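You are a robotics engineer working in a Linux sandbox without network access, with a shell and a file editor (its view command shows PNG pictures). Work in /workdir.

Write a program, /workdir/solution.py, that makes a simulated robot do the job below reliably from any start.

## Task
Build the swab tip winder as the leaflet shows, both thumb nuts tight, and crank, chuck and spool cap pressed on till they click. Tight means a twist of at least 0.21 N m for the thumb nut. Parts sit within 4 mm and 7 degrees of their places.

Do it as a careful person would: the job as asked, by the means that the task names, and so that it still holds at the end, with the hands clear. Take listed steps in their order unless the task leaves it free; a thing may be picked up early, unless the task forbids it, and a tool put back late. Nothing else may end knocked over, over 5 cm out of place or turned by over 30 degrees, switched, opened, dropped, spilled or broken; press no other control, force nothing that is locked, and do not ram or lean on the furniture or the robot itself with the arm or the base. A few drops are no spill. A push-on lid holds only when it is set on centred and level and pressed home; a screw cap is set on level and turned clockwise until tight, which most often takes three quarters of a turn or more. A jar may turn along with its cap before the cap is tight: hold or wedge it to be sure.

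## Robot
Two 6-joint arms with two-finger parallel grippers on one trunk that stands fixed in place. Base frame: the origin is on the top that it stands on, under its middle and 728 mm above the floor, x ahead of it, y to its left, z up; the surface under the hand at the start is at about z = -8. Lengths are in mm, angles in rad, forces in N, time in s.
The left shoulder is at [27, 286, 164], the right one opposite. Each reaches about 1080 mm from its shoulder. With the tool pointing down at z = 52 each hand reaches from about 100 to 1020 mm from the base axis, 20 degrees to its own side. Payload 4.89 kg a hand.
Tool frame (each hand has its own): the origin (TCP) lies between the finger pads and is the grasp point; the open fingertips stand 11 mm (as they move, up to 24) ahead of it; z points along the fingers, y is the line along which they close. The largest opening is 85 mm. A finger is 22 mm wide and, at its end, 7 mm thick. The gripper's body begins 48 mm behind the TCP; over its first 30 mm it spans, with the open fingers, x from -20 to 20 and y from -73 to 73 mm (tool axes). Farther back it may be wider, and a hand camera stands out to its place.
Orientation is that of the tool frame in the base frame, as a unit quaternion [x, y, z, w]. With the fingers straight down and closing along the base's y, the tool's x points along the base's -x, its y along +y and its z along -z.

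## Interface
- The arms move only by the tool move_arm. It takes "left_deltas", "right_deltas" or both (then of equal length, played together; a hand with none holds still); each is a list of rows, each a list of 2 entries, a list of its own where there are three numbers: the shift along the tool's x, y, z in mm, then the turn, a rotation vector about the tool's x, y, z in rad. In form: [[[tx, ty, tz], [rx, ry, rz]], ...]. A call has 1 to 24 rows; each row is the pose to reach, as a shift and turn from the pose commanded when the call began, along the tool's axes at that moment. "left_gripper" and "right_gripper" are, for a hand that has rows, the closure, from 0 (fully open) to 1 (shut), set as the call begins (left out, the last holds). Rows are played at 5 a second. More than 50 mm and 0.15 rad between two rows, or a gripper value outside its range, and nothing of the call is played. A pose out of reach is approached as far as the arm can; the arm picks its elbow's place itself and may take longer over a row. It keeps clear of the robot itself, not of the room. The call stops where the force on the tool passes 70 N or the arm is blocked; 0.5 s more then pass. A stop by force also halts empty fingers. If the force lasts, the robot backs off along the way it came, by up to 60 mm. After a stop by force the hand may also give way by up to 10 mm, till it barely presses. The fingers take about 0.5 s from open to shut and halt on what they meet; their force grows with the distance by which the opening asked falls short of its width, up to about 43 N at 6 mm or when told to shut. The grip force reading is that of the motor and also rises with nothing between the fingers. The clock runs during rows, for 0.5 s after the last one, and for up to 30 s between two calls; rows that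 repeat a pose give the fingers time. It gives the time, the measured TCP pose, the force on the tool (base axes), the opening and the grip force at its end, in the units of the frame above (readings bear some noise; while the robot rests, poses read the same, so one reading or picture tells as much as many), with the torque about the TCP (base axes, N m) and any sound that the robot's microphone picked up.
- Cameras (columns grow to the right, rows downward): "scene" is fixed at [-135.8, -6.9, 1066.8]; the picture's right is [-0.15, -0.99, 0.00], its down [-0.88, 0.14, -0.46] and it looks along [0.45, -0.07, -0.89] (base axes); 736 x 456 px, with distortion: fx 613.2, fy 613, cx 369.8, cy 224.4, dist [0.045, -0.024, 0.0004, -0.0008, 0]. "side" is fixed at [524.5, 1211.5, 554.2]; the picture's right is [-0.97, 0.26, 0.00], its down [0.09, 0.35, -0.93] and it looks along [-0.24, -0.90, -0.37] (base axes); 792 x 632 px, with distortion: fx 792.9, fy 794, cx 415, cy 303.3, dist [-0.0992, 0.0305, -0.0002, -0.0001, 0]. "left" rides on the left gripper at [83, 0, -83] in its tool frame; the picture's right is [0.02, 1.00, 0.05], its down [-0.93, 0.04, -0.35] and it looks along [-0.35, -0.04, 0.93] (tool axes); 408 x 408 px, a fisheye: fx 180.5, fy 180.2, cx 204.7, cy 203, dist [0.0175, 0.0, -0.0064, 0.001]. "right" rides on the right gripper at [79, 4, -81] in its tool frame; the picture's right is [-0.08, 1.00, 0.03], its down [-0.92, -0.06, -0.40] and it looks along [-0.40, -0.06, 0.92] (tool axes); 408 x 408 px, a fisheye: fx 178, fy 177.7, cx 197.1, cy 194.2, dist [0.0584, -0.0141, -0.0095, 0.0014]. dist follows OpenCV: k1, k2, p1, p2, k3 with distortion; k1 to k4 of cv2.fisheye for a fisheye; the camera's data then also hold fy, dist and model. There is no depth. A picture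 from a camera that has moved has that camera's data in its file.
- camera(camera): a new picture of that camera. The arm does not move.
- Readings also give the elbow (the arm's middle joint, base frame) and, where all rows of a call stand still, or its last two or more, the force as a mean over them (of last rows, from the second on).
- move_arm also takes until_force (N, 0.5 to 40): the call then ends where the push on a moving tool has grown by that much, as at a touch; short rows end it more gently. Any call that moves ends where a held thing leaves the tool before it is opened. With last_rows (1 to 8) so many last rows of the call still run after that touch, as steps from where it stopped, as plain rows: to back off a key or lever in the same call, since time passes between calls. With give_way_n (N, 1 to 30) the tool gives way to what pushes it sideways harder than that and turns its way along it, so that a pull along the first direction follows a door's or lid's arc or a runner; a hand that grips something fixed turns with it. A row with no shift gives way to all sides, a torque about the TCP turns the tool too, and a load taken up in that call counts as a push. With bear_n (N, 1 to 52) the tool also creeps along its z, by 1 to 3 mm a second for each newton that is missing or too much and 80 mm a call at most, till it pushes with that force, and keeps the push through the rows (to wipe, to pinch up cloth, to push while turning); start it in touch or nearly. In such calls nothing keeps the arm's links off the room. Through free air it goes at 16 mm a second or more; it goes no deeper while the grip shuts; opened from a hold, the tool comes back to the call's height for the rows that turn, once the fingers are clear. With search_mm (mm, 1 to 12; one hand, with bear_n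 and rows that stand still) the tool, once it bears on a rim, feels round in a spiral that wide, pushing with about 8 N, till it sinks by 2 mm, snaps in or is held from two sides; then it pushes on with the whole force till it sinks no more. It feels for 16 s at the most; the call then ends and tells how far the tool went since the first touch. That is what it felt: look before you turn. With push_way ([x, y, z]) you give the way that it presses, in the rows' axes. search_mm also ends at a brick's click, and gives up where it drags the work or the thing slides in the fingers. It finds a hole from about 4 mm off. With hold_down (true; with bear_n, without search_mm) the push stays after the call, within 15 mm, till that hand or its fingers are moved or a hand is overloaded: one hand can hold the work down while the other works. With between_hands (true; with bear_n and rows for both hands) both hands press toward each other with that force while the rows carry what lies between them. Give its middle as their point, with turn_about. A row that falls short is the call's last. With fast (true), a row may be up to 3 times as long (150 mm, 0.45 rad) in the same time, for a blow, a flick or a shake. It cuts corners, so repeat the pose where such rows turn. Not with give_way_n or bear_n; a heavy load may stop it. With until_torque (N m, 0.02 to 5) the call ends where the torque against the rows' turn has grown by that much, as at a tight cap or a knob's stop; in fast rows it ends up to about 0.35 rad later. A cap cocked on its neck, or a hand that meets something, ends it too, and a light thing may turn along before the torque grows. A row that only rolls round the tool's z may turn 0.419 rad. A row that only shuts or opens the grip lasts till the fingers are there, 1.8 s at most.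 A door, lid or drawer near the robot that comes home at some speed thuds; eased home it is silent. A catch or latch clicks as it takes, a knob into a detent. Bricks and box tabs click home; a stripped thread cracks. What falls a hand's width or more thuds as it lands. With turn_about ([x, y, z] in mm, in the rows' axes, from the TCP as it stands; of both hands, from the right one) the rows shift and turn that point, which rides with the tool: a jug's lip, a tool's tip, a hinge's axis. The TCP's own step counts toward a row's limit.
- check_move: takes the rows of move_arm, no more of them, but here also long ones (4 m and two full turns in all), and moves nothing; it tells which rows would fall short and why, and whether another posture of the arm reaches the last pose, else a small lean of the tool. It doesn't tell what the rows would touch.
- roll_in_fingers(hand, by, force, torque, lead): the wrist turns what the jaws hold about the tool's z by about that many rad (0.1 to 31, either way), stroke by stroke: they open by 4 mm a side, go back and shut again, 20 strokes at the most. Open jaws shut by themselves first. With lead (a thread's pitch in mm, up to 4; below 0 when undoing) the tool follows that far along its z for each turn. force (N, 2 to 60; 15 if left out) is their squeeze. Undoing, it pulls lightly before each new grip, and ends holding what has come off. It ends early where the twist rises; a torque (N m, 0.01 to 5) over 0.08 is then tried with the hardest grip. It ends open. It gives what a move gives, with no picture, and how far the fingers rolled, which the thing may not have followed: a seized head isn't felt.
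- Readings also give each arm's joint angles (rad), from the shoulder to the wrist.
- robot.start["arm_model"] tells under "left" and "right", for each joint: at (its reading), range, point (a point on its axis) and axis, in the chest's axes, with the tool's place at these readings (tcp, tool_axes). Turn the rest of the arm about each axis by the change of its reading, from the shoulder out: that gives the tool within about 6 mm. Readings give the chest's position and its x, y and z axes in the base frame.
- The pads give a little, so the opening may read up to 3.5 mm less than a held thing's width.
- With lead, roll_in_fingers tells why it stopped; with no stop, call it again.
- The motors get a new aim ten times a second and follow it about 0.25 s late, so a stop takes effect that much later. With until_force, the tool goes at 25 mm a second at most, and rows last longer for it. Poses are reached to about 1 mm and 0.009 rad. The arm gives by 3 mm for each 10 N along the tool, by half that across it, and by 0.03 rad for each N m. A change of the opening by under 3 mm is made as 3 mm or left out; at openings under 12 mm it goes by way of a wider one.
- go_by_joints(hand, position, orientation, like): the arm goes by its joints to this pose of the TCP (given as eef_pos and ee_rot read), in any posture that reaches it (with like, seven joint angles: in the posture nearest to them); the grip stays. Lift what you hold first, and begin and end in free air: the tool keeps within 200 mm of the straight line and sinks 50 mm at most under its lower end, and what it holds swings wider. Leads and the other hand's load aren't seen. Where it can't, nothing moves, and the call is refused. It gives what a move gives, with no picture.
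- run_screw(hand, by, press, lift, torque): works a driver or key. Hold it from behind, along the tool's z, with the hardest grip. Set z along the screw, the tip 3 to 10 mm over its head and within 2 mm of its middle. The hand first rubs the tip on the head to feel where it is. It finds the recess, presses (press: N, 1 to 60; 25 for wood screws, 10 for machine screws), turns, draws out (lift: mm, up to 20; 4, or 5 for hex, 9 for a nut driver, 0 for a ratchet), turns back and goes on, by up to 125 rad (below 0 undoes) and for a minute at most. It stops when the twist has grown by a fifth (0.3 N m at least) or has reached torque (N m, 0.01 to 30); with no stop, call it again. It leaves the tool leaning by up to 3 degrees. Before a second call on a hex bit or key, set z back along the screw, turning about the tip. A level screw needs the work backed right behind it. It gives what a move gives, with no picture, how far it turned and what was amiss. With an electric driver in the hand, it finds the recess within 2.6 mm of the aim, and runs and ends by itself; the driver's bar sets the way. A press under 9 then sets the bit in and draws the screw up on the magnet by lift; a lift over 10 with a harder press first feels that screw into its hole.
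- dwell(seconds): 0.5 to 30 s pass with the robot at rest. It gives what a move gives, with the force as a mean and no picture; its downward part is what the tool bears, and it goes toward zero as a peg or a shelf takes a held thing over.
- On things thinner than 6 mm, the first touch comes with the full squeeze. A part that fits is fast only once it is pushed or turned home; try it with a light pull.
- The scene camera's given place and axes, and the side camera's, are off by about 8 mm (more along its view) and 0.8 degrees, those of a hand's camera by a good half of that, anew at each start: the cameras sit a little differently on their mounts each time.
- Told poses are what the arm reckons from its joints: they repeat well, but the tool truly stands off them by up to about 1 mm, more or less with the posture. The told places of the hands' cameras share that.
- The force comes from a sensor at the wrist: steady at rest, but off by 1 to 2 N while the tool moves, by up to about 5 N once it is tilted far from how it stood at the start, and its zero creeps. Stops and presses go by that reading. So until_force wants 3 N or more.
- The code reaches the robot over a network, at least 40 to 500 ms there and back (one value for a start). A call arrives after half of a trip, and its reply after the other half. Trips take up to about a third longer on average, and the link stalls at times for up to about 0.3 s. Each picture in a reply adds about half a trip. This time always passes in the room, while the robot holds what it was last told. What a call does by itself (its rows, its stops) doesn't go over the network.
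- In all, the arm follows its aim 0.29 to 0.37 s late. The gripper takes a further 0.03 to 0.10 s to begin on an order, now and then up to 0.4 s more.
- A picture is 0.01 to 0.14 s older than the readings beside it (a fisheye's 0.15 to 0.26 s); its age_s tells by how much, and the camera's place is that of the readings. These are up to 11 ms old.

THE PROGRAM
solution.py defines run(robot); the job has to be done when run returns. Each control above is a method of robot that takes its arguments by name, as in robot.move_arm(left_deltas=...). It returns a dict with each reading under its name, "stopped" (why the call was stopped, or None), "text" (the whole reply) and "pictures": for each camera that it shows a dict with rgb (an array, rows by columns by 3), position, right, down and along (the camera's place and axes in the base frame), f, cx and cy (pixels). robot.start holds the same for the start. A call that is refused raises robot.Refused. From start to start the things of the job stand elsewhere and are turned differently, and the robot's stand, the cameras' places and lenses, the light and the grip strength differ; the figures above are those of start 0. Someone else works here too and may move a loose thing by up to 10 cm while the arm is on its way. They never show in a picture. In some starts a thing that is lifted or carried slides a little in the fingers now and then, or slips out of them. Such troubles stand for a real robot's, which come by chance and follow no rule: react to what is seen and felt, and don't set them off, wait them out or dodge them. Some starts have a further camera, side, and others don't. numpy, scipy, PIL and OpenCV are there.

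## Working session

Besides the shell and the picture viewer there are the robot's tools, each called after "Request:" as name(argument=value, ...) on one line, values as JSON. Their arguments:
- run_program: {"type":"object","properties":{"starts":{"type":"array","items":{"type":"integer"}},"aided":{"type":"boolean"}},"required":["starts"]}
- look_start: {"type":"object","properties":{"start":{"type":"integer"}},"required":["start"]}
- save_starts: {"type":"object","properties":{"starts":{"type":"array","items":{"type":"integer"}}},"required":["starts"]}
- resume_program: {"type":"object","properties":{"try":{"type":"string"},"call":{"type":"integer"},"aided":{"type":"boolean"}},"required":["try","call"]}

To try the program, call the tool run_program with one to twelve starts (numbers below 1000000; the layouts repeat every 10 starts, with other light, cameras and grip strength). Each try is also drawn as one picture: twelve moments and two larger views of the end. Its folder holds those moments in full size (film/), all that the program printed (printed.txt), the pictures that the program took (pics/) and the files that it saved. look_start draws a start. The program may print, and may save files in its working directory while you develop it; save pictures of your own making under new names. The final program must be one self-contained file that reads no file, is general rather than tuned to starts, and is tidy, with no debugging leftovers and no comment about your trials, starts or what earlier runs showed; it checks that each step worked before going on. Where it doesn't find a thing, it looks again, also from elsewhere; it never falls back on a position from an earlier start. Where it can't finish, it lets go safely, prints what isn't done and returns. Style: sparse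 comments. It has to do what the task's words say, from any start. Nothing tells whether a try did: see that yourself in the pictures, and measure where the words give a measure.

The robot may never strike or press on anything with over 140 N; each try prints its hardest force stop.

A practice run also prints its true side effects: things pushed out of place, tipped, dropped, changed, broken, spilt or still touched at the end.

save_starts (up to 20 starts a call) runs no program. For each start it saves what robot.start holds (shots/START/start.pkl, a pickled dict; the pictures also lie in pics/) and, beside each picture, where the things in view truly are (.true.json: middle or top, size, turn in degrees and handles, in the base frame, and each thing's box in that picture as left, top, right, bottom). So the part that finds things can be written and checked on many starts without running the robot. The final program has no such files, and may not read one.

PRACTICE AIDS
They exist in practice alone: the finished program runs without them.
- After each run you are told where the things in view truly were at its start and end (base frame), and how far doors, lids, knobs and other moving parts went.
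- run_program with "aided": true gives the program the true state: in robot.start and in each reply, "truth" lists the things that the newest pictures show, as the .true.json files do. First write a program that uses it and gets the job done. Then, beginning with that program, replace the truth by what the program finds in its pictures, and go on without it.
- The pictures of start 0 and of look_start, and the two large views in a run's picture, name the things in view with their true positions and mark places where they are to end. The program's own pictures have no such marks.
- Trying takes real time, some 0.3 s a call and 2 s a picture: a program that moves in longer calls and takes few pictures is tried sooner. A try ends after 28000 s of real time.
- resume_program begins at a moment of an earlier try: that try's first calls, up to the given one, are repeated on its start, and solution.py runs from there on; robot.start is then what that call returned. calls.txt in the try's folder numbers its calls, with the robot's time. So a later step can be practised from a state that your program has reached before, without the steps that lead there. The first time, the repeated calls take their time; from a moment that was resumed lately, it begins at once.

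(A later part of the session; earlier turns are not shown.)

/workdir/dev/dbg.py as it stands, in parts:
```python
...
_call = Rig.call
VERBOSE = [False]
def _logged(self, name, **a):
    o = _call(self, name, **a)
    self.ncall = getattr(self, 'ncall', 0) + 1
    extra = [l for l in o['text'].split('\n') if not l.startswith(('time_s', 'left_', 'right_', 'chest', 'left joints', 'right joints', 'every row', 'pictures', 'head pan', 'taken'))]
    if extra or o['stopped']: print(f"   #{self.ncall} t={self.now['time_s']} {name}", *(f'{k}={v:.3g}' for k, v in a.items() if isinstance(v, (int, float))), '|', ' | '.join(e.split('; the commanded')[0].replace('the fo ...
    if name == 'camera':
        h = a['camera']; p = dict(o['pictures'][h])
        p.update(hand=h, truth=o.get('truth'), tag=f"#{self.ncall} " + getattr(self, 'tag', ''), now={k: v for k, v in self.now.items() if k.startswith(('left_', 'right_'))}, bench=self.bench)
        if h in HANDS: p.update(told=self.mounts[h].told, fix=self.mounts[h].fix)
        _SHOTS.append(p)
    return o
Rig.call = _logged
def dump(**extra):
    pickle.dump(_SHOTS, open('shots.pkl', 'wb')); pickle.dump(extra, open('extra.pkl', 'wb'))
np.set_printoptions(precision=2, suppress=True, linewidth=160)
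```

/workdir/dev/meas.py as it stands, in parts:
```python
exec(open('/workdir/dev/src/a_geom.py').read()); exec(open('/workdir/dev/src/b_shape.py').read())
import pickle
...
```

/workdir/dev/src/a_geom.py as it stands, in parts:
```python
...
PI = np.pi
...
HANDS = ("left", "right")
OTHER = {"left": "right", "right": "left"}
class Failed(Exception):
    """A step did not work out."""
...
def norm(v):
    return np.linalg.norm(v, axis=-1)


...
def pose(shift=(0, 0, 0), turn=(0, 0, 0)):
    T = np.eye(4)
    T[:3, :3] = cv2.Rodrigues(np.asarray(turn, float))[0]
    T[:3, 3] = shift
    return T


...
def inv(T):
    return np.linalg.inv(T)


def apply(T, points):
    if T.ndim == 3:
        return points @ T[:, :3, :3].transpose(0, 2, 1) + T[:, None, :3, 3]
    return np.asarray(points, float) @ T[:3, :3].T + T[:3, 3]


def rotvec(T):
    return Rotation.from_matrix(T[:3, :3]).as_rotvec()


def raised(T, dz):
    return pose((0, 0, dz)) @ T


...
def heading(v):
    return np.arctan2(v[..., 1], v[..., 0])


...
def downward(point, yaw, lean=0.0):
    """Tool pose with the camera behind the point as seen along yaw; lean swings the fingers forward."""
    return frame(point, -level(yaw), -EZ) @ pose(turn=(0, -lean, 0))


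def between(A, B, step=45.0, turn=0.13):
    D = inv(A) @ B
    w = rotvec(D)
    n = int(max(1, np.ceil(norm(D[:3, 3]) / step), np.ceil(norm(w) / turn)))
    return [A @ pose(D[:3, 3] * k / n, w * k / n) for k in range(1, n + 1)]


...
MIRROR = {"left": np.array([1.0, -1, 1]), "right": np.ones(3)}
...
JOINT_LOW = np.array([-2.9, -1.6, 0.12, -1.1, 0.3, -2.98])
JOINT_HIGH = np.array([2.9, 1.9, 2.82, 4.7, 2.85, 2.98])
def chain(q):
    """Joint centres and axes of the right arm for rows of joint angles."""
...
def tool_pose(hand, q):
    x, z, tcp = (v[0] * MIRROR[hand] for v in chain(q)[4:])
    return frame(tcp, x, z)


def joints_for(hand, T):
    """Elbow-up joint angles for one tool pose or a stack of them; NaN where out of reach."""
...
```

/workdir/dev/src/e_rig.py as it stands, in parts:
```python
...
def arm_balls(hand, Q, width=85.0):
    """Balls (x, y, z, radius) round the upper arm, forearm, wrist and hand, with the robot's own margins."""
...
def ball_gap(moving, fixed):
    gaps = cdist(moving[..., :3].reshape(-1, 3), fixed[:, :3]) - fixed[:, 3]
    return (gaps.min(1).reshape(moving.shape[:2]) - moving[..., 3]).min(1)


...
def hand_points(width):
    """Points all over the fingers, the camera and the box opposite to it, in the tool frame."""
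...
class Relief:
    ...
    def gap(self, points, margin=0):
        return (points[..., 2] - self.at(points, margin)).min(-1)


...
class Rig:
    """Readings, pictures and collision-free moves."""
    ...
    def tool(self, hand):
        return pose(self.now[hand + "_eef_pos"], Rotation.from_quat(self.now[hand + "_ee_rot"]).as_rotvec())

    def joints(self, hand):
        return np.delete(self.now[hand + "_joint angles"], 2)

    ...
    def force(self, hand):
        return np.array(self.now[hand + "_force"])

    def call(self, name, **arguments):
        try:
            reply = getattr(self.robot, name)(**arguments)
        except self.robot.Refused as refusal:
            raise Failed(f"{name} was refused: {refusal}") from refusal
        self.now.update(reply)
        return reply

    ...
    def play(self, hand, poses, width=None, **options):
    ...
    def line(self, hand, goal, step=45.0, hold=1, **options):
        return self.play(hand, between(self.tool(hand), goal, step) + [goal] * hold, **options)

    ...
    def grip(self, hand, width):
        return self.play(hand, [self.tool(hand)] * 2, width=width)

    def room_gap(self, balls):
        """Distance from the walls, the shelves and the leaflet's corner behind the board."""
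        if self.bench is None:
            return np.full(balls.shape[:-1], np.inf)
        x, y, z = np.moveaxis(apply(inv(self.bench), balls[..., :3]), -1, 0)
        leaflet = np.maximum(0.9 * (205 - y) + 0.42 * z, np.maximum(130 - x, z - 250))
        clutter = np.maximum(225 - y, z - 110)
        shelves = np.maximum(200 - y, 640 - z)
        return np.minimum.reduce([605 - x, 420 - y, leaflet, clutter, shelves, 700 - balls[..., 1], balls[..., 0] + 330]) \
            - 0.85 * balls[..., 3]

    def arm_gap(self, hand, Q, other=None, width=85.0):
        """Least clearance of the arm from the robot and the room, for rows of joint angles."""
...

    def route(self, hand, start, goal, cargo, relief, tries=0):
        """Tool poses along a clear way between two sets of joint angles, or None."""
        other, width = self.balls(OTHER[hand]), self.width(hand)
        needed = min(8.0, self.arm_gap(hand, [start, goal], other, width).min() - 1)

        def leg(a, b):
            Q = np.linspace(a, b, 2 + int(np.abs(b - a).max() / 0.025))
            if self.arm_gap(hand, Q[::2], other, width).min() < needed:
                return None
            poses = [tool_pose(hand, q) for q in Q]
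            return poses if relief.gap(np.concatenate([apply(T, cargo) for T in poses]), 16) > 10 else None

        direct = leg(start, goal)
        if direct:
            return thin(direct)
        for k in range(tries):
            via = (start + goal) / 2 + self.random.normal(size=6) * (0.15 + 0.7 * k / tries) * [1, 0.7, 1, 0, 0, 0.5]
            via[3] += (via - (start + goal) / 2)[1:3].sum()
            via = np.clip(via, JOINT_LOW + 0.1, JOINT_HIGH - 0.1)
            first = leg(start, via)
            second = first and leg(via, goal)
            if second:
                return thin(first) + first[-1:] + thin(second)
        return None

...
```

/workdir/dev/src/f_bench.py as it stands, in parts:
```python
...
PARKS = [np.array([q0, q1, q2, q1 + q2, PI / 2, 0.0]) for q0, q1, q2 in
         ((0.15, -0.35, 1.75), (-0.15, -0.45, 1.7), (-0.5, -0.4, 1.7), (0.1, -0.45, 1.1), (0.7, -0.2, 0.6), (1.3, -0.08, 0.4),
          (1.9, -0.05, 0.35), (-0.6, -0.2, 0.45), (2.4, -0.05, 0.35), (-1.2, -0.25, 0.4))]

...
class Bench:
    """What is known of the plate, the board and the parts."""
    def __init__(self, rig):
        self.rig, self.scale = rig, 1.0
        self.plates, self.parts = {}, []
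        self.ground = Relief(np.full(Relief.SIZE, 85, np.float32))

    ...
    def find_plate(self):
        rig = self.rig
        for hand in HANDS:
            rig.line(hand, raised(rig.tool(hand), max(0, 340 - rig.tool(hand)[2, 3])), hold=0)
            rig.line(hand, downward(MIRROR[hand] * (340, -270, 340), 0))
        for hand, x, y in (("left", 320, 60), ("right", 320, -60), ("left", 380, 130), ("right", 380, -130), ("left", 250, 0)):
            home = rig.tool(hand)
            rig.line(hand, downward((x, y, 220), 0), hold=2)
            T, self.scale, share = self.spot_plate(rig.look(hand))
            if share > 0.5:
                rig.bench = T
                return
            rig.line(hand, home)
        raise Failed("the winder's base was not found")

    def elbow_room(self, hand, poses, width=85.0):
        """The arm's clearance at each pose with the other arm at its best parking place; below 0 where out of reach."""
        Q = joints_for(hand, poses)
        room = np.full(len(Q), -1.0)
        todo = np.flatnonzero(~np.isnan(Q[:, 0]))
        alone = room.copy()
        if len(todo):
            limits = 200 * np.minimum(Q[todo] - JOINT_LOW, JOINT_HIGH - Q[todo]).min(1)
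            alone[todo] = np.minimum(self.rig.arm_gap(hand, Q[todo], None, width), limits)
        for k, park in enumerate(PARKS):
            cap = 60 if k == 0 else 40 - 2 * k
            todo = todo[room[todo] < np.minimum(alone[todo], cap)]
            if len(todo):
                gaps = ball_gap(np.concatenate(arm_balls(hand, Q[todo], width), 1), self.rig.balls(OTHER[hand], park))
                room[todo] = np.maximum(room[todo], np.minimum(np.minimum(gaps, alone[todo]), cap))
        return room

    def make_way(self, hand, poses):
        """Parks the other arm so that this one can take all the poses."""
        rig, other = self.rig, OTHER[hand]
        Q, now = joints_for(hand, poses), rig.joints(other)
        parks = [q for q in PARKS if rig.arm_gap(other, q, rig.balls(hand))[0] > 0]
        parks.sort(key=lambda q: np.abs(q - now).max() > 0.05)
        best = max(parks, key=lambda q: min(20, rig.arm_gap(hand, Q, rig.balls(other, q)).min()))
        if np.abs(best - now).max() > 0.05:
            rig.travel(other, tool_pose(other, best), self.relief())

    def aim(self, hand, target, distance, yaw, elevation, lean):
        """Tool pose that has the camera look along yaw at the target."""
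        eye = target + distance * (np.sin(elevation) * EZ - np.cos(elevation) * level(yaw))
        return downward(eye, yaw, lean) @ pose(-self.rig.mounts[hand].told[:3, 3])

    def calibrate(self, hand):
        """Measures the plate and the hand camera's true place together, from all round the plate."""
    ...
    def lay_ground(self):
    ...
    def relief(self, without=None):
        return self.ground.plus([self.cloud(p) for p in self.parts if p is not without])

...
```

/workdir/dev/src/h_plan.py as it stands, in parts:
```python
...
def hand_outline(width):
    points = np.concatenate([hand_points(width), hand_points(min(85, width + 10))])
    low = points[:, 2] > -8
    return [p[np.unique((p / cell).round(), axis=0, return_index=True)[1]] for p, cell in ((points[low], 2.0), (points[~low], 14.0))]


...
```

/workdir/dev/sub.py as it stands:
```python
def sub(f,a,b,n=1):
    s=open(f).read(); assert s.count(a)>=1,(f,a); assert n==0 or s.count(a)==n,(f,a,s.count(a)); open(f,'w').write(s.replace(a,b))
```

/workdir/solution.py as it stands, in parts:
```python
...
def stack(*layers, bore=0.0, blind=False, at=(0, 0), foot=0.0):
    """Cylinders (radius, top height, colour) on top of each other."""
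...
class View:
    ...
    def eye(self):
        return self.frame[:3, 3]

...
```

View /workdir/tmp/a.png

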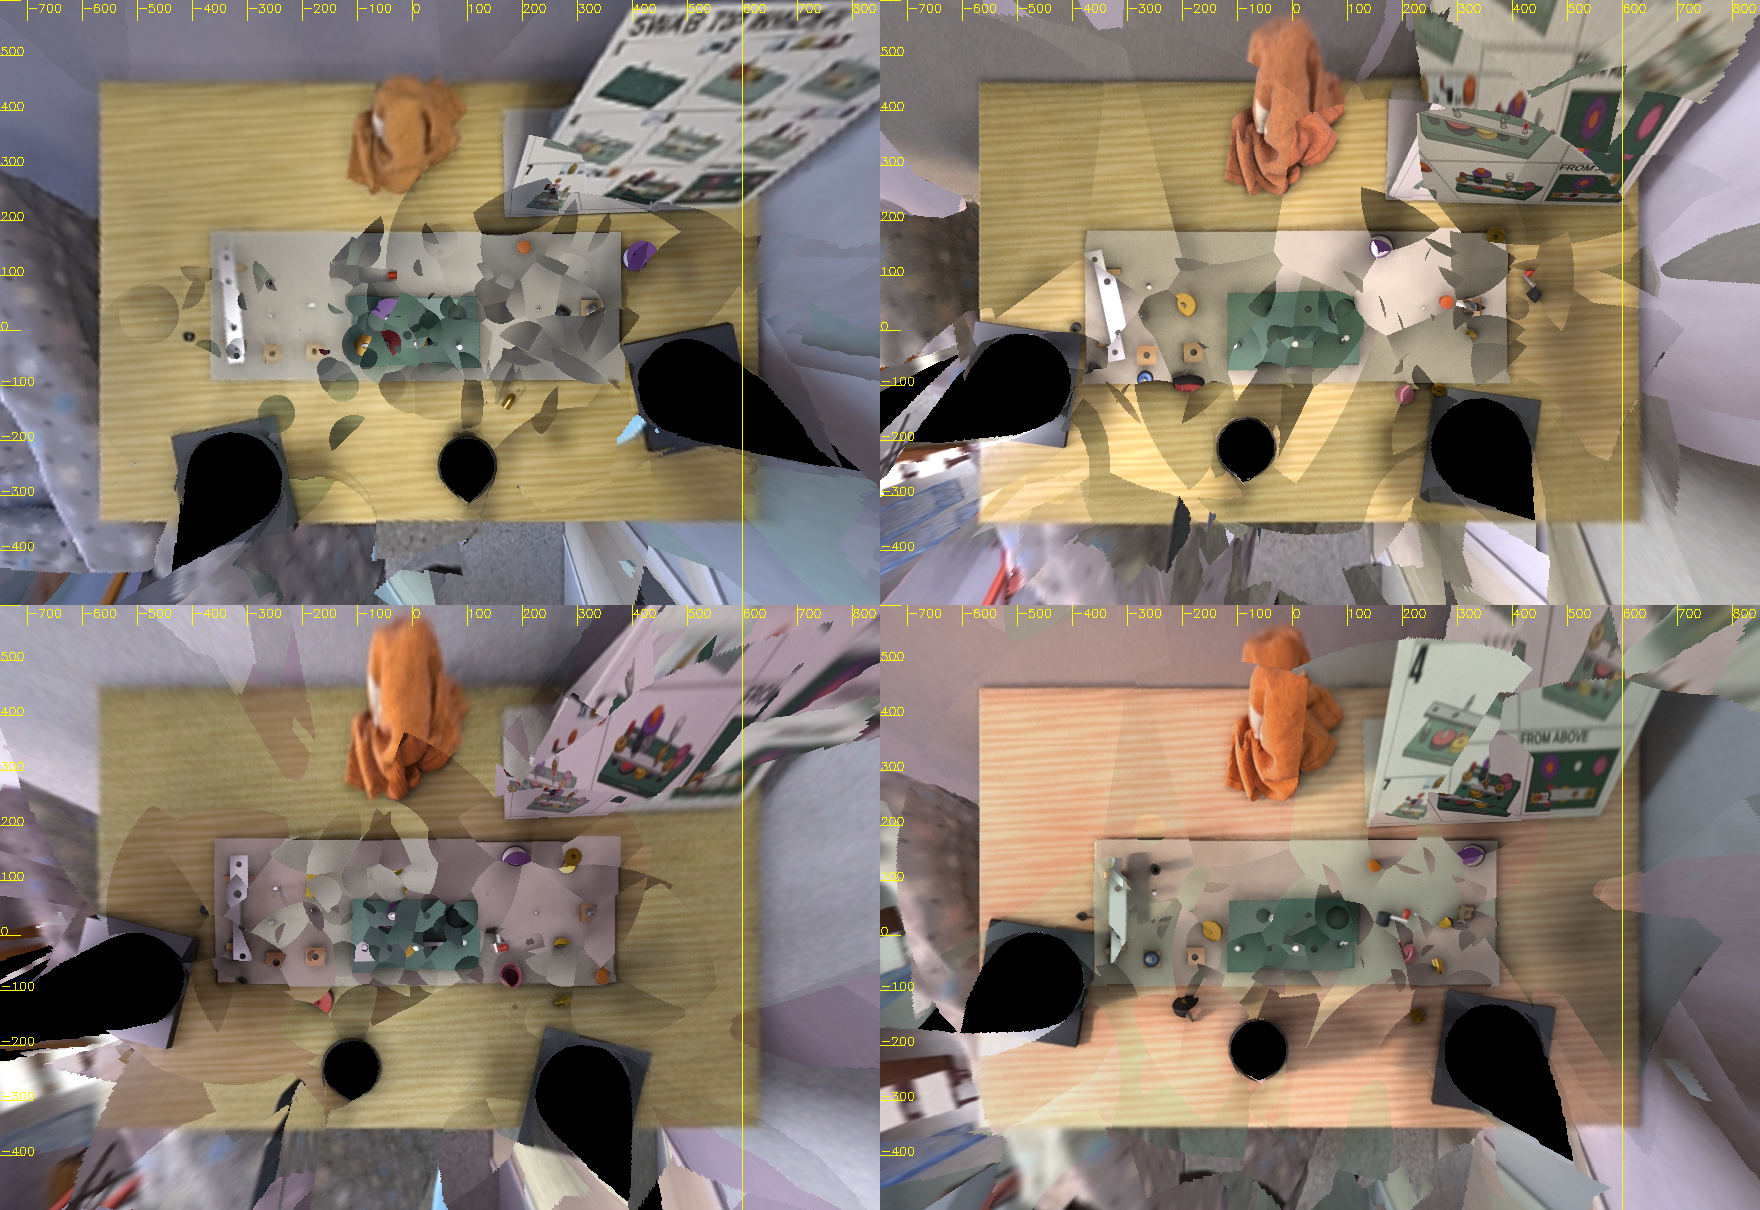

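```bash
cd /workdir/dev; python3 - <<'E'
from sub import sub
s=open('src/e_rig.py').read()
a=s.index("    def route(")
s=s[:a]+'''    def route(self, hand, start, goal, cargo, relief, tries):
        """Joint angles along a clear way between two sets of them, or None; detours grow as two random trees."""
        other, width = self.balls(OTHER[hand]), self.width(hand)
        needed = min(10.0, self.arm_gap(hand, [start, goal], other, width).min() - 1)

        def steps(a, b):
            return np.linspace(a, b, 2 + int(np.abs(b - a).max() / 0.04))

        def clear(a, b):
            Q = steps(a, b)
            poses = tool_pose(hand, Q)
            return (poses[:, 2, 2].max() < -0.2 and self.arm_gap(hand, Q, other, width).min() >= needed
                    and relief.gap(apply(poses, cargo), 16).min() > 10)

        if clear(start, goal):
            return [start, goal]
        trees = [[start]], [[goal]]
        for k in range(tries):
            via = (start + goal) / 2 + self.random.normal(size=6) * (0.2 + 0.9 * k / tries) * [1, 0.7, 1, 0.3, 0.3, 0.8]
            via[3] += (via - (start + goal) / 2)[1:3].sum()
            way = min(trees[k % 2], key=lambda w: norm(w[-1] - via))
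            via = np.clip(way[-1] + (via - way[-1]) * min(1, 0.6 / norm(via - way[-1])), JOINT_LOW + 0.05, JOINT_HIGH - 0.05)
            if clear(way[-1], via):
                trees[k % 2].append(way + [via])
                rest = min(trees[1 - k % 2], key=lambda w: norm(w[-1] - via))
                if clear(via, rest[-1]):
                    way, short = (way + [via] + rest[::-1])[::1 - 2 * (k % 2)], [start]
                    while len(way) > 1:
                        way = way[next(n for n in range(len(way) - 1, 0, -1) if n == 1 or clear(way[0], way[n])):]
                        short.append(way[0])
                    return short
        return None

    def travel(self, hand, goal, relief, load=(), width=None):
        """Goes up, across and down to the goal, with the hand and its load clear of everything."""
        start, other = self.tool(hand), self.balls(OTHER[hand])
        widths = {round(self.width(hand)), round(self.width(hand) if width is None else width)}
        cargo = sparse(np.concatenate([hand_points(w) for w in widths] + [np.reshape(load, (-1, 3))]), 9)
        for floor, tries in ((30, 0), (55, 0), (75, 0), (100, 0), (130, 0), (170, 0), (80, 150), (0, 600)):
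            ends = [raised(T, max(0, 14 - relief.gap(apply(T, cargo), 16), floor - apply(T, cargo)[:, 2].min())) for T in (start, goal)]
            up, down = between(start, ends[0]), between(ends[1], goal)
            Q = joints_for(hand, ends + up + down + [start])
            if np.isnan(Q[:-1]).any():
                continue
            gaps = self.arm_gap(hand, np.vstack([Q[:-1], self.joints(hand)]), other, self.width(hand))
            way = gaps.min() > min(5, gaps[-2:].min() - 2) and self.route(hand, Q[0], Q[1], cargo, relief, tries)
            if not way:
                continue
            rows = up + ends[:1] if ends[0][2, 3] > start[2, 3] + 1 else []
            for a, b in zip(way, way[1:]):
                rows += thin(tool_pose(hand, np.linspace(a, b, 2 + int(np.abs(b - a).max() / 0.01)))) + [tool_pose(hand, b)]
            rows += ends[1:] + down + [goal] if ends[1][2, 3] > goal[2, 3] + 1 else []
            reply = self.play(hand, rows, width=width)
            if reply["stopped"] or norm(self.tool(hand)[:3, 3] - goal[:3, 3]) > 7:
                raise Failed(f"the {hand} hand did not get through")
            return
        raise Failed(f"no clear way for the {hand} hand")


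def sparse(points, cell):
    """One point of each cell, the foremost along z."""
    points = points[np.argsort(-points[:, 2])]
    return points[np.unique((points / cell).round(), axis=0, return_index=True)[1]]


def thin(poses):
    """Keeps as few poses of a dense path as the rows of a move allow."""
    kept = [poses[0]]
    for T, following in zip(poses[1:], poses[2:]):
        if norm((following - kept[-1])[:3, 3]) > 46 or np.sum((following * kept[-1])[:3, :3]) < 1 + 2 * np.cos(0.135):
            kept.append(T)
    return kept[1:] + [poses[-1]]
'''
s=s.replace("[605 - x, 420 - y,","[628 - x, 440 - y,")
open('src/e_rig.py','w').write(s)
sub('src/a_geom.py','''    T = np.eye(4)
    T[:3] = np.column_stack([np.cross(y, z), y, z, origin])
''','''    T = np.zeros(y.shape[:-1] + (4, 4)) + np.eye(4)
    T[..., :3, :] = np.stack(np.broadcast_arrays(np.cross(y, z), y, z, origin), -1)
''')
sub('src/a_geom.py',"(v[0] * MIRROR[hand] for v in chain(q)[4:])","(v.reshape(np.shape(q)[:-1] + (3,)) * MIRROR[hand] for v in chain(q)[4:])")
sub('src/h_plan.py',"    return [p[np.unique((p / cell).round(), axis=0, return_index=True)[1]] for p, cell in ((points[low], 2.0), (points[~low], 14.0))]","    return sparse(points[low], 2), sparse(points[~low], 9)")
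sub('src/f_bench.py','''         ((0.15, -0.35, 1.75), (-0.15, -0.45, 1.7), (-0.5, -0.4, 1.7), (0.1, -0.45, 1.1), (0.7, -0.2, 0.6), (1.3, -0.08, 0.4),
          (1.9, -0.05, 0.35), (-0.6, -0.2, 0.45), (2.4, -0.05, 0.35), (-1.2, -0.25, 0.4))]''','''         ((0.1, -0.2, 1.5), (-0.15, -0.45, 1.7), (0.1, -0.3, 0.95), (-0.5, -0.4, 1.7), (0.7, -0.2, 0.55), (1.3, -0.08, 0.35),
          (-0.6, -0.2, 0.45), (1.9, -0.05, 0.3), (-1.2, -0.25, 0.4), (2.4, -0.05, 0.35))]''')
s=open('src/f_bench.py').read()
a=s.index("    def make_way"); b=s.index("    def aim")
s=s[:a]+'''    def make_way(self, hand, poses):
        """Parks the other arm so that this one can take all the poses and rise from them."""
        rig, other = self.rig, OTHER[hand]
        Q = joints_for(hand, np.concatenate([raised(np.array(poses), dz) for dz in (0, 40, 80)]))
        Q, now = np.vstack([Q[~np.isnan(Q[:, 0])], rig.joints(hand)]), rig.joints(other)
        balls = np.concatenate(arm_balls(hand, Q), 1)
        for park in sorted(self.parks[other], key=lambda q: 4 * np.abs(q - now).max() - min(50, ball_gap(balls, rig.balls(other, q)).min())):
            try:
                if np.abs(park - now).max() > 0.05:
                    rig.travel(other, tool_pose(other, park), self.relief())
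                return
            except Failed:
                now = rig.joints(other)

'''+s[b:]
s=s.replace("                rig.bench = T\n                return","                rig.bench = T\n                self.parks = {h: [q for q in PARKS if rig.arm_gap(h, q)[0] > 3] for h in HANDS}\n                return")
s=s.replace("for k, park in enumerate(PARKS):","for k, park in enumerate(self.parks[OTHER[hand]]):").replace("self.plates, self.parts = {}, []","self.plates, self.parks, self.parts = {}, {}, []")
open('src/f_bench.py','w').write(s)
sub('dbg.py',"    o = _call(self, name, **a)\n","    t0 = time.time(); o = _call(self, name, **a); WALL[name] = WALL.get(name, 0) + np.array([1, time.time() - t0])\n")
sub('dbg.py',"VERBOSE = [False]\n","WALL = {}; T0 = time.time()\n")
sub('dbg.py',"def dump(**extra):\n","def dump(**extra):\n    print('wall', round(time.time() - T0), 'cpu', round(time.process_time()), {k: v.round().tolist() for k, v in WALL.items()})\n")
open('off.py','a').write('''
def bench_of(rig,X):
    b=Bench(rig); b.scale=X['scale']; b.plates=X['plates']; b.parks={h:[q for q in PARKS if rig.arm_gap(h,q)[0]>3] for h in HANDS}; b.lay_ground(); return b
''')
E
cat > e7.py <<'E'


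def run(robot):
    rig=Rig(robot); b=Bench(rig)
    try:
        b.find_plate(); h='left'; b.calibrate(h); b.lay_ground(); s=b.scale; P=b.plates[h]
        G=downward(apply(P,(30*s,0,80)),heading(P[:3,0])); rig.travel(h,G,b.ground); rig.line(h,G)
        def mv(rows,**k): return rig.call('move_arm',left_deltas=rows,**k)
        def err(w): e=inv(G)@rig.tool(h); print(w,e[:3,3],np.degrees(rotvec(e)))
        Z=[[0,0,0],[0,0,0]]
        for k in range(3): mv([Z]); err('hold')
        for d in ([20,0,0],[20,0,0],[-20,0,0],[-20,0,0],[0,0,-20],[0,0,-20],[1,0,0],[1,0,0],[.1,0,0],[.1,0,0]): mv([[d,[0,0,0]],Z,Z]); err(d)
        o=mv([[[0,0,-45*k],[0,0,0]] for k in range(1,20)]); print([l for l in o['text'].split('\n') if 'reach' in l]); z=rig.tool(h)[2,3]; mv([[[0,0,20],[0,0,0]]]); print('after',rig.tool(h)[2,3]-z)
        rig.line(h,G); rig.line(h,G); err('back')
        # leaning press with push_way
        U=downward(apply(P,(40*s,5,35)),heading(P[:3,0])+PI,-.4); rig.travel(h,raised(U,40),b.ground,width=0); rig.line(h,U); f=rig.force(h)
        rig.play(h,[rig.tool(h)]*12,bear_n=6,push_way=(-rig.tool(h)[2,:3]).tolist()); print('push_way',(rig.tool(h)-U)[:3,3],rig.force(h)-f)
        mv([Z,Z]); print('then',(rig.tool(h)-U)[:3,3],rig.force(h)-f)
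        rig.line(h,raised(U,50),width=30)
        # twist and drag the plate by a stud
        U=downward(apply(P,(85*s,-25*s,45)),heading(P[:3,0])); rig.travel(h,raised(U,40),b.ground); rig.line(h,U); rig.grip(h,0)
        for k in range(4): rig.line(h,rig.tool(h)@pose((0,3,0)),step=1); print('side',rig.force(h),rig.now['left_moment'])
        for k in range(4): rig.line(h,rig.tool(h)@pose((3,0,0)),step=1); print('along',rig.force(h),rig.now['left_moment'])
        rig.grip(h,30); rig.line(h,raised(rig.tool(h),60))
    except Failed as e: print('FAILED',e)
    finally:
        dump()
E
cat src/[a-z]_*.py dbg.py e7.py > ../solution.py
```

```text
(no output)
```

Request:
run_program(starts=[22], aided=true)

```text
start 22: the program ran to its end; ended at 100 s after 63 calls; force stops 0; side effects: none; picture: runs/011_start22/film.png
truly, at the start (base frame, mm): large red wheel middle [113.0, 85.0, 19.0], turned 133.0 degrees; yellow idler wheel middle [299.0, 145.0, 9.0], turned -27.0 degrees; small blue wheel middle [188.0, 205.0, 30.0], turned 20.0 degrees; spacer sleeve middle [212.0, 331.0, 1.0], turned 170.0 degrees; spacer sleeve middle [101.0, 227.0, 12.0], turned 19.0 degrees; bridge bar middle [226.0, 269.0, 16.0], turned -165.0 degrees; cotton spool middle [445.0, -192.0, 21.0], turned 99.0 degrees; guide post middle [377.0, -342.0, 38.0], turned -76.0 degrees; wetting cup middle [229.0, -240.0, 18.0], turned -108.0 degrees; thumb nut middle [313.0, -310.0, 8.0], turned 125.0 degrees; thumb nut middle [456.0, -293.0, 8.0], turned 170.0 degrees; hand crank middle [293.0, -200.0, 10.0], turned 25.0 degrees; brass chuck middle [209.0, -339.0, -1.0], turned -47.0 degrees; orange spool cap middle [273.0, -399.0, 9.0], turned 75.0 degrees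; small orange t-shirt middle [586.0, 59.0, 22.0], its own corners (two of the hem, then the upper outer ends) [[511.0, 33.0, -8.0], [579.0, 60.0, -8.0], [658.0, -25.0, -9.0], [515.0, 119.0, -9.0]], the middle of its top edge [674.0, 56.0, -5.0], 21% lying open; tip winder leaflet middle [657.0, -333.0, 123.0], turned -74.0 degrees
truly, at the end (base frame, mm): large red wheel middle [113.0, 85.0, 19.0], turned 133.0 degrees; yellow idler wheel middle [299.0, 145.0, 9.0], turned -27.0 degrees; small blue wheel middle [188.0, 206.0, 30.0], turned 20.0 degrees; spacer sleeve middle [212.0, 331.0, 1.0], turned 170.0 degrees; spacer sleeve middle [101.0, 227.0, 12.0], turned 19.0 degrees; bridge bar middle [226.0, 269.0, 16.0], turned -165.0 degrees; cotton spool middle [445.0, -192.0, 21.0], turned 99.0 degrees; guide post middle [377.0, -342.0, 38.0], turned -76.0 degrees; wetting cup middle [229.0, -240.0, 18.0], turned -108.0 degrees; thumb nut middle [314.0, -310.0, 8.0], turned 125.0 degrees; thumb nut middle [457.0, -292.0, 8.0], turned 170.0 degrees; hand crank middle [294.0, -200.0, 10.0], turned 25.0 degrees; brass chuck middle [209.0, -339.0, -1.0], turned -47.0 degrees; orange spool cap middle [274.0, -399.0, 9.0], turned 75.0 degrees; winder base middle [265.0, -39.0, 37.0], turned -73.0 degrees; cream assembly board middle [302.0, -44.0, 3.0], turned -76.0 degrees
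hold [ 0.18 -0.55  0.2 ] [-0.02  0.16 -0.21]
hold [ 0.18 -0.55  0.2 ] [-0.02  0.16 -0.21]
hold [ 0.18 -0.55  0.2 ] [-0.02  0.16 -0.21]
[20, 0, 0] [-0.11 -1.03  0.4 ] [-0.02  0.16 -0.21]
[20, 0, 0] [-0.06 -0.81  0.4 ] [-0.02  0.16 -0.21]
[-20, 0, 0] [ 0.18 -0.55  0.1 ] [-0.02  0.16 -0.21]
[-20, 0, 0] [ 0.23 -0.74  0.1 ] [-0.02  0.16 -0.21]
[0, 0, -20] [ 0.11 -0.67  0.  ] [-0.02  0.16 -0.21]
[0, 0, -20] [ 0.11 -0.67  0.2 ] [-0.02  0.16 -0.21]
[1, 0, 0] [ 0.21 -0.64  0.2 ] [-0.02  0.16 -0.21]
[1, 0, 0] [ 0.21 -0.64  0.2 ] [-0.02  0.16 -0.21]
[0.1, 0, 0] [ 0.21 -0.64  0.2 ] [-0.02  0.16 -0.21]
[0.1, 0, 0] [ 0.21 -0.64  0.2 ] [-0.02  0.16 -0.21]
   #40 t=58.5 move_arm | left hand out of reach, approached as far as the arm can: row 12 (row 12: joint 3 at its end (1 is at the shoulder); short by 21.0 mm and 0.0 rad)
['left hand out of reach, approached as far as the arm can: row 12 (row 12: joint 3 at its end (1 is at the shoulder); short by 21.0 mm and 0.0 rad)']
after -20.5
back [-0.38  0.45 -0.4 ] [-0.3 -0.2  0.2]
push_way [-0.25  0.02 -9.01] [-0.4  0.   3.5]
then [-0.25  0.02 -9.01] [-0.4  0.4  3.7]
side [-10.3   0.1   4.2] [-0.02, 0.08, 0.02]
side [-11.3  -2.6   3.5] [0.0, 0.05, 0.04]
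side [-9.7 -4.7  2.8] [-0.02, 0.03, 0.03]
side [-6.9 -5.8  0.7] [-0.02, 0.05, 0.03]
along [ -1.  -10.3   0. ] [-0.15, 0.03, 0.03]
along [ 2.1 -9.9  0.3] [-0.19, 0.01, -0.03]
along [  1.8 -12.9   0.4] [-0.19, -0.01, -0.03]
along [  1.  -11.3   0.3] [-0.11, -0.06, -0.02]
wall 96 cpu 1 {'move_arm': [54.0, 91.0], 'camera': [9.0, 4.0]}
```

View /workdir/runs/010_start2/film.png

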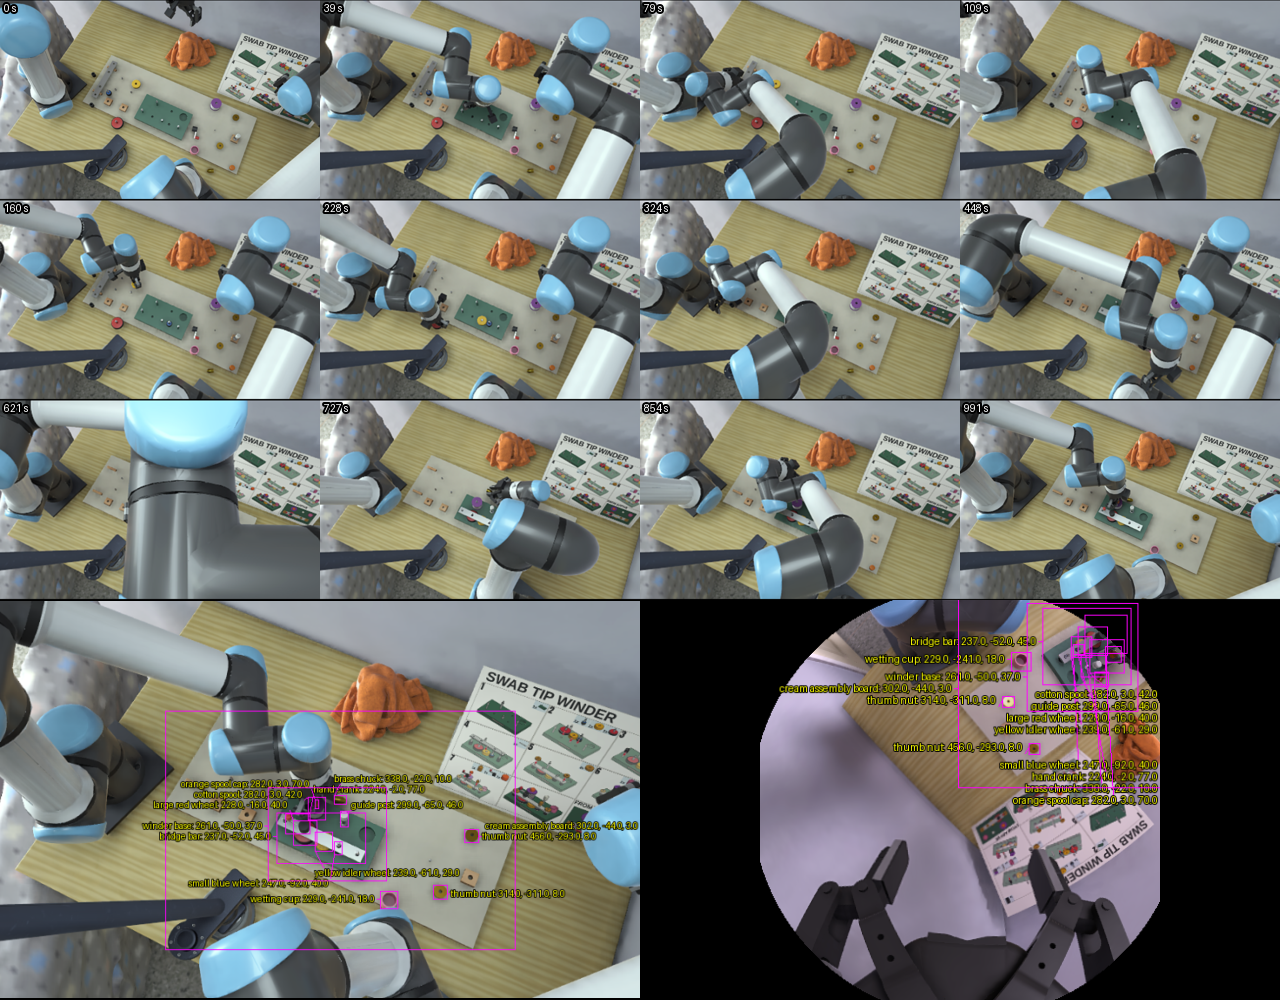

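```bash
cd /workdir/dev; ls -la . src tmp | head -100; wc -l src/*.py; ls ../runs
```

```text
.:
total 144
drwxr-xr-x 3 agent agent 4096 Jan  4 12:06 .
drwxr-xr-x 8 agent agent 4096 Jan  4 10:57 ..
-rw-r--r-- 1 agent agent 1163 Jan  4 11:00 crop.py
-rw-r--r-- 1 agent agent 1463 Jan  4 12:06 dbg.py
-rw-r--r-- 1 agent agent  771 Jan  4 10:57 e1.py
-rw-r--r-- 1 agent agent 1921 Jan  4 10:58 e2.py
-rw-r--r-- 1 agent agent 1205 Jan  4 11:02 e3.py
-rw-r--r-- 1 agent agent 1906 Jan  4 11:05 e4.py
-rw-r--r-- 1 agent agent 2725 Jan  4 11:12 e5.py
-rw-r--r-- 1 agent agent 7476 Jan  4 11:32 e6.py
-rw-r--r-- 1 agent agent 1855 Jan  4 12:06 e7.py
-rw-r--r-- 1 agent agent  278 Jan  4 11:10 fix2r.pkl
-rw-r--r-- 1 agent agent 1540 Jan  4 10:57 lib0.py
-rw-r--r-- 1 agent agent 1096 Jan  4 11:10 m1.py
-rw-r--r-- 1 agent agent 3718 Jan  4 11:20 m2.py
-rw-r--r-- 1 agent agent 1478 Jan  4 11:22 m3.py
-rw-r--r-- 1 agent agent 3930 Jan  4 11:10 meas.py
-rw-r--r-- 1 agent agent  799 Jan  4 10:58 mont.py
-rw-r--r-- 1 agent agent 2891 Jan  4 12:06 off.py
drwxr-xr-x 2 agent agent 4096 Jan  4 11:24 src
-rw-r--r-- 1 agent agent  151 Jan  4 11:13 sub.py
-rw-r--r-- 1 agent agent  645 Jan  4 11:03 t1.py
-rw-r--r-- 1 agent agent  881 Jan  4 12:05 t10.py
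-rw-r--r-- 1 agent agent 1391 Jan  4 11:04 t2.py
-rw-r--r-- 1 agent agent  537 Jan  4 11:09 t3.py
-rw-r--r-- 1 agent agent 2732 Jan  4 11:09 t4.py
-rw-r--r-- 1 agent agent  288 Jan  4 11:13 t5.py
-rw-r--r-- 1 agent agent  467 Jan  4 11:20 t6.py
-rw-r--r-- 1 agent agent  865 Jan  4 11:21 t7.py
-rw-r--r-- 1 agent agent  663 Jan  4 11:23 t8.py
-rw-r--r-- 1 agent agent 1131 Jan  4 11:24 t9.py
-rw-r--r-- 1 agent agent  234 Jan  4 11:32 v1.py
-rw-r--r-- 1 agent agent  497 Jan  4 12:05 v2.py
-rw-r--r-- 1 agent agent  530 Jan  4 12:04 v3.py
-rw-r--r-- 1 agent agent  617 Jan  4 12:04 v4.py

src:
total 76
drwxr-xr-x 2 agent agent  4096 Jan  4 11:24 .
drwxr-xr-x 3 agent agent  4096 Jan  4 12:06 ..
-rw-r--r-- 1 agent agent  4626 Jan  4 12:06 a_geom.py
-rw-r--r-- 1 agent agent  5684 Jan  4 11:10 b_shape.py
-rw-r--r-- 1 agent agent  4870 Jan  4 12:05 c_kit.py
-rw-r--r-- 1 agent agent  6582 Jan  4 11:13 d_view.py
-rw-r--r-- 1 agent agent 12329 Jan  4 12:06 e_rig.py
-rw-r--r-- 1 agent agent  8433 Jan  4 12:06 f_bench.py
-rw-r--r-- 1 agent agent  7026 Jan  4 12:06 h_plan.py
  149 src/a_geom.py
  114 src/b_shape.py
   67 src/c_kit.py
  139 src/d_view.py
  250 src/e_rig.py
  151 src/f_bench.py
  129 src/h_plan.py
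  999 total
002_start8
003_start2
004_start2
005_start0
006_start8
007_start7
008_start1
008_start7
008_start8
008_start9
009_start2
009_start4
010_start2
010_start4
011_start22ls: cannot access 'tmp': No such file or directory
```

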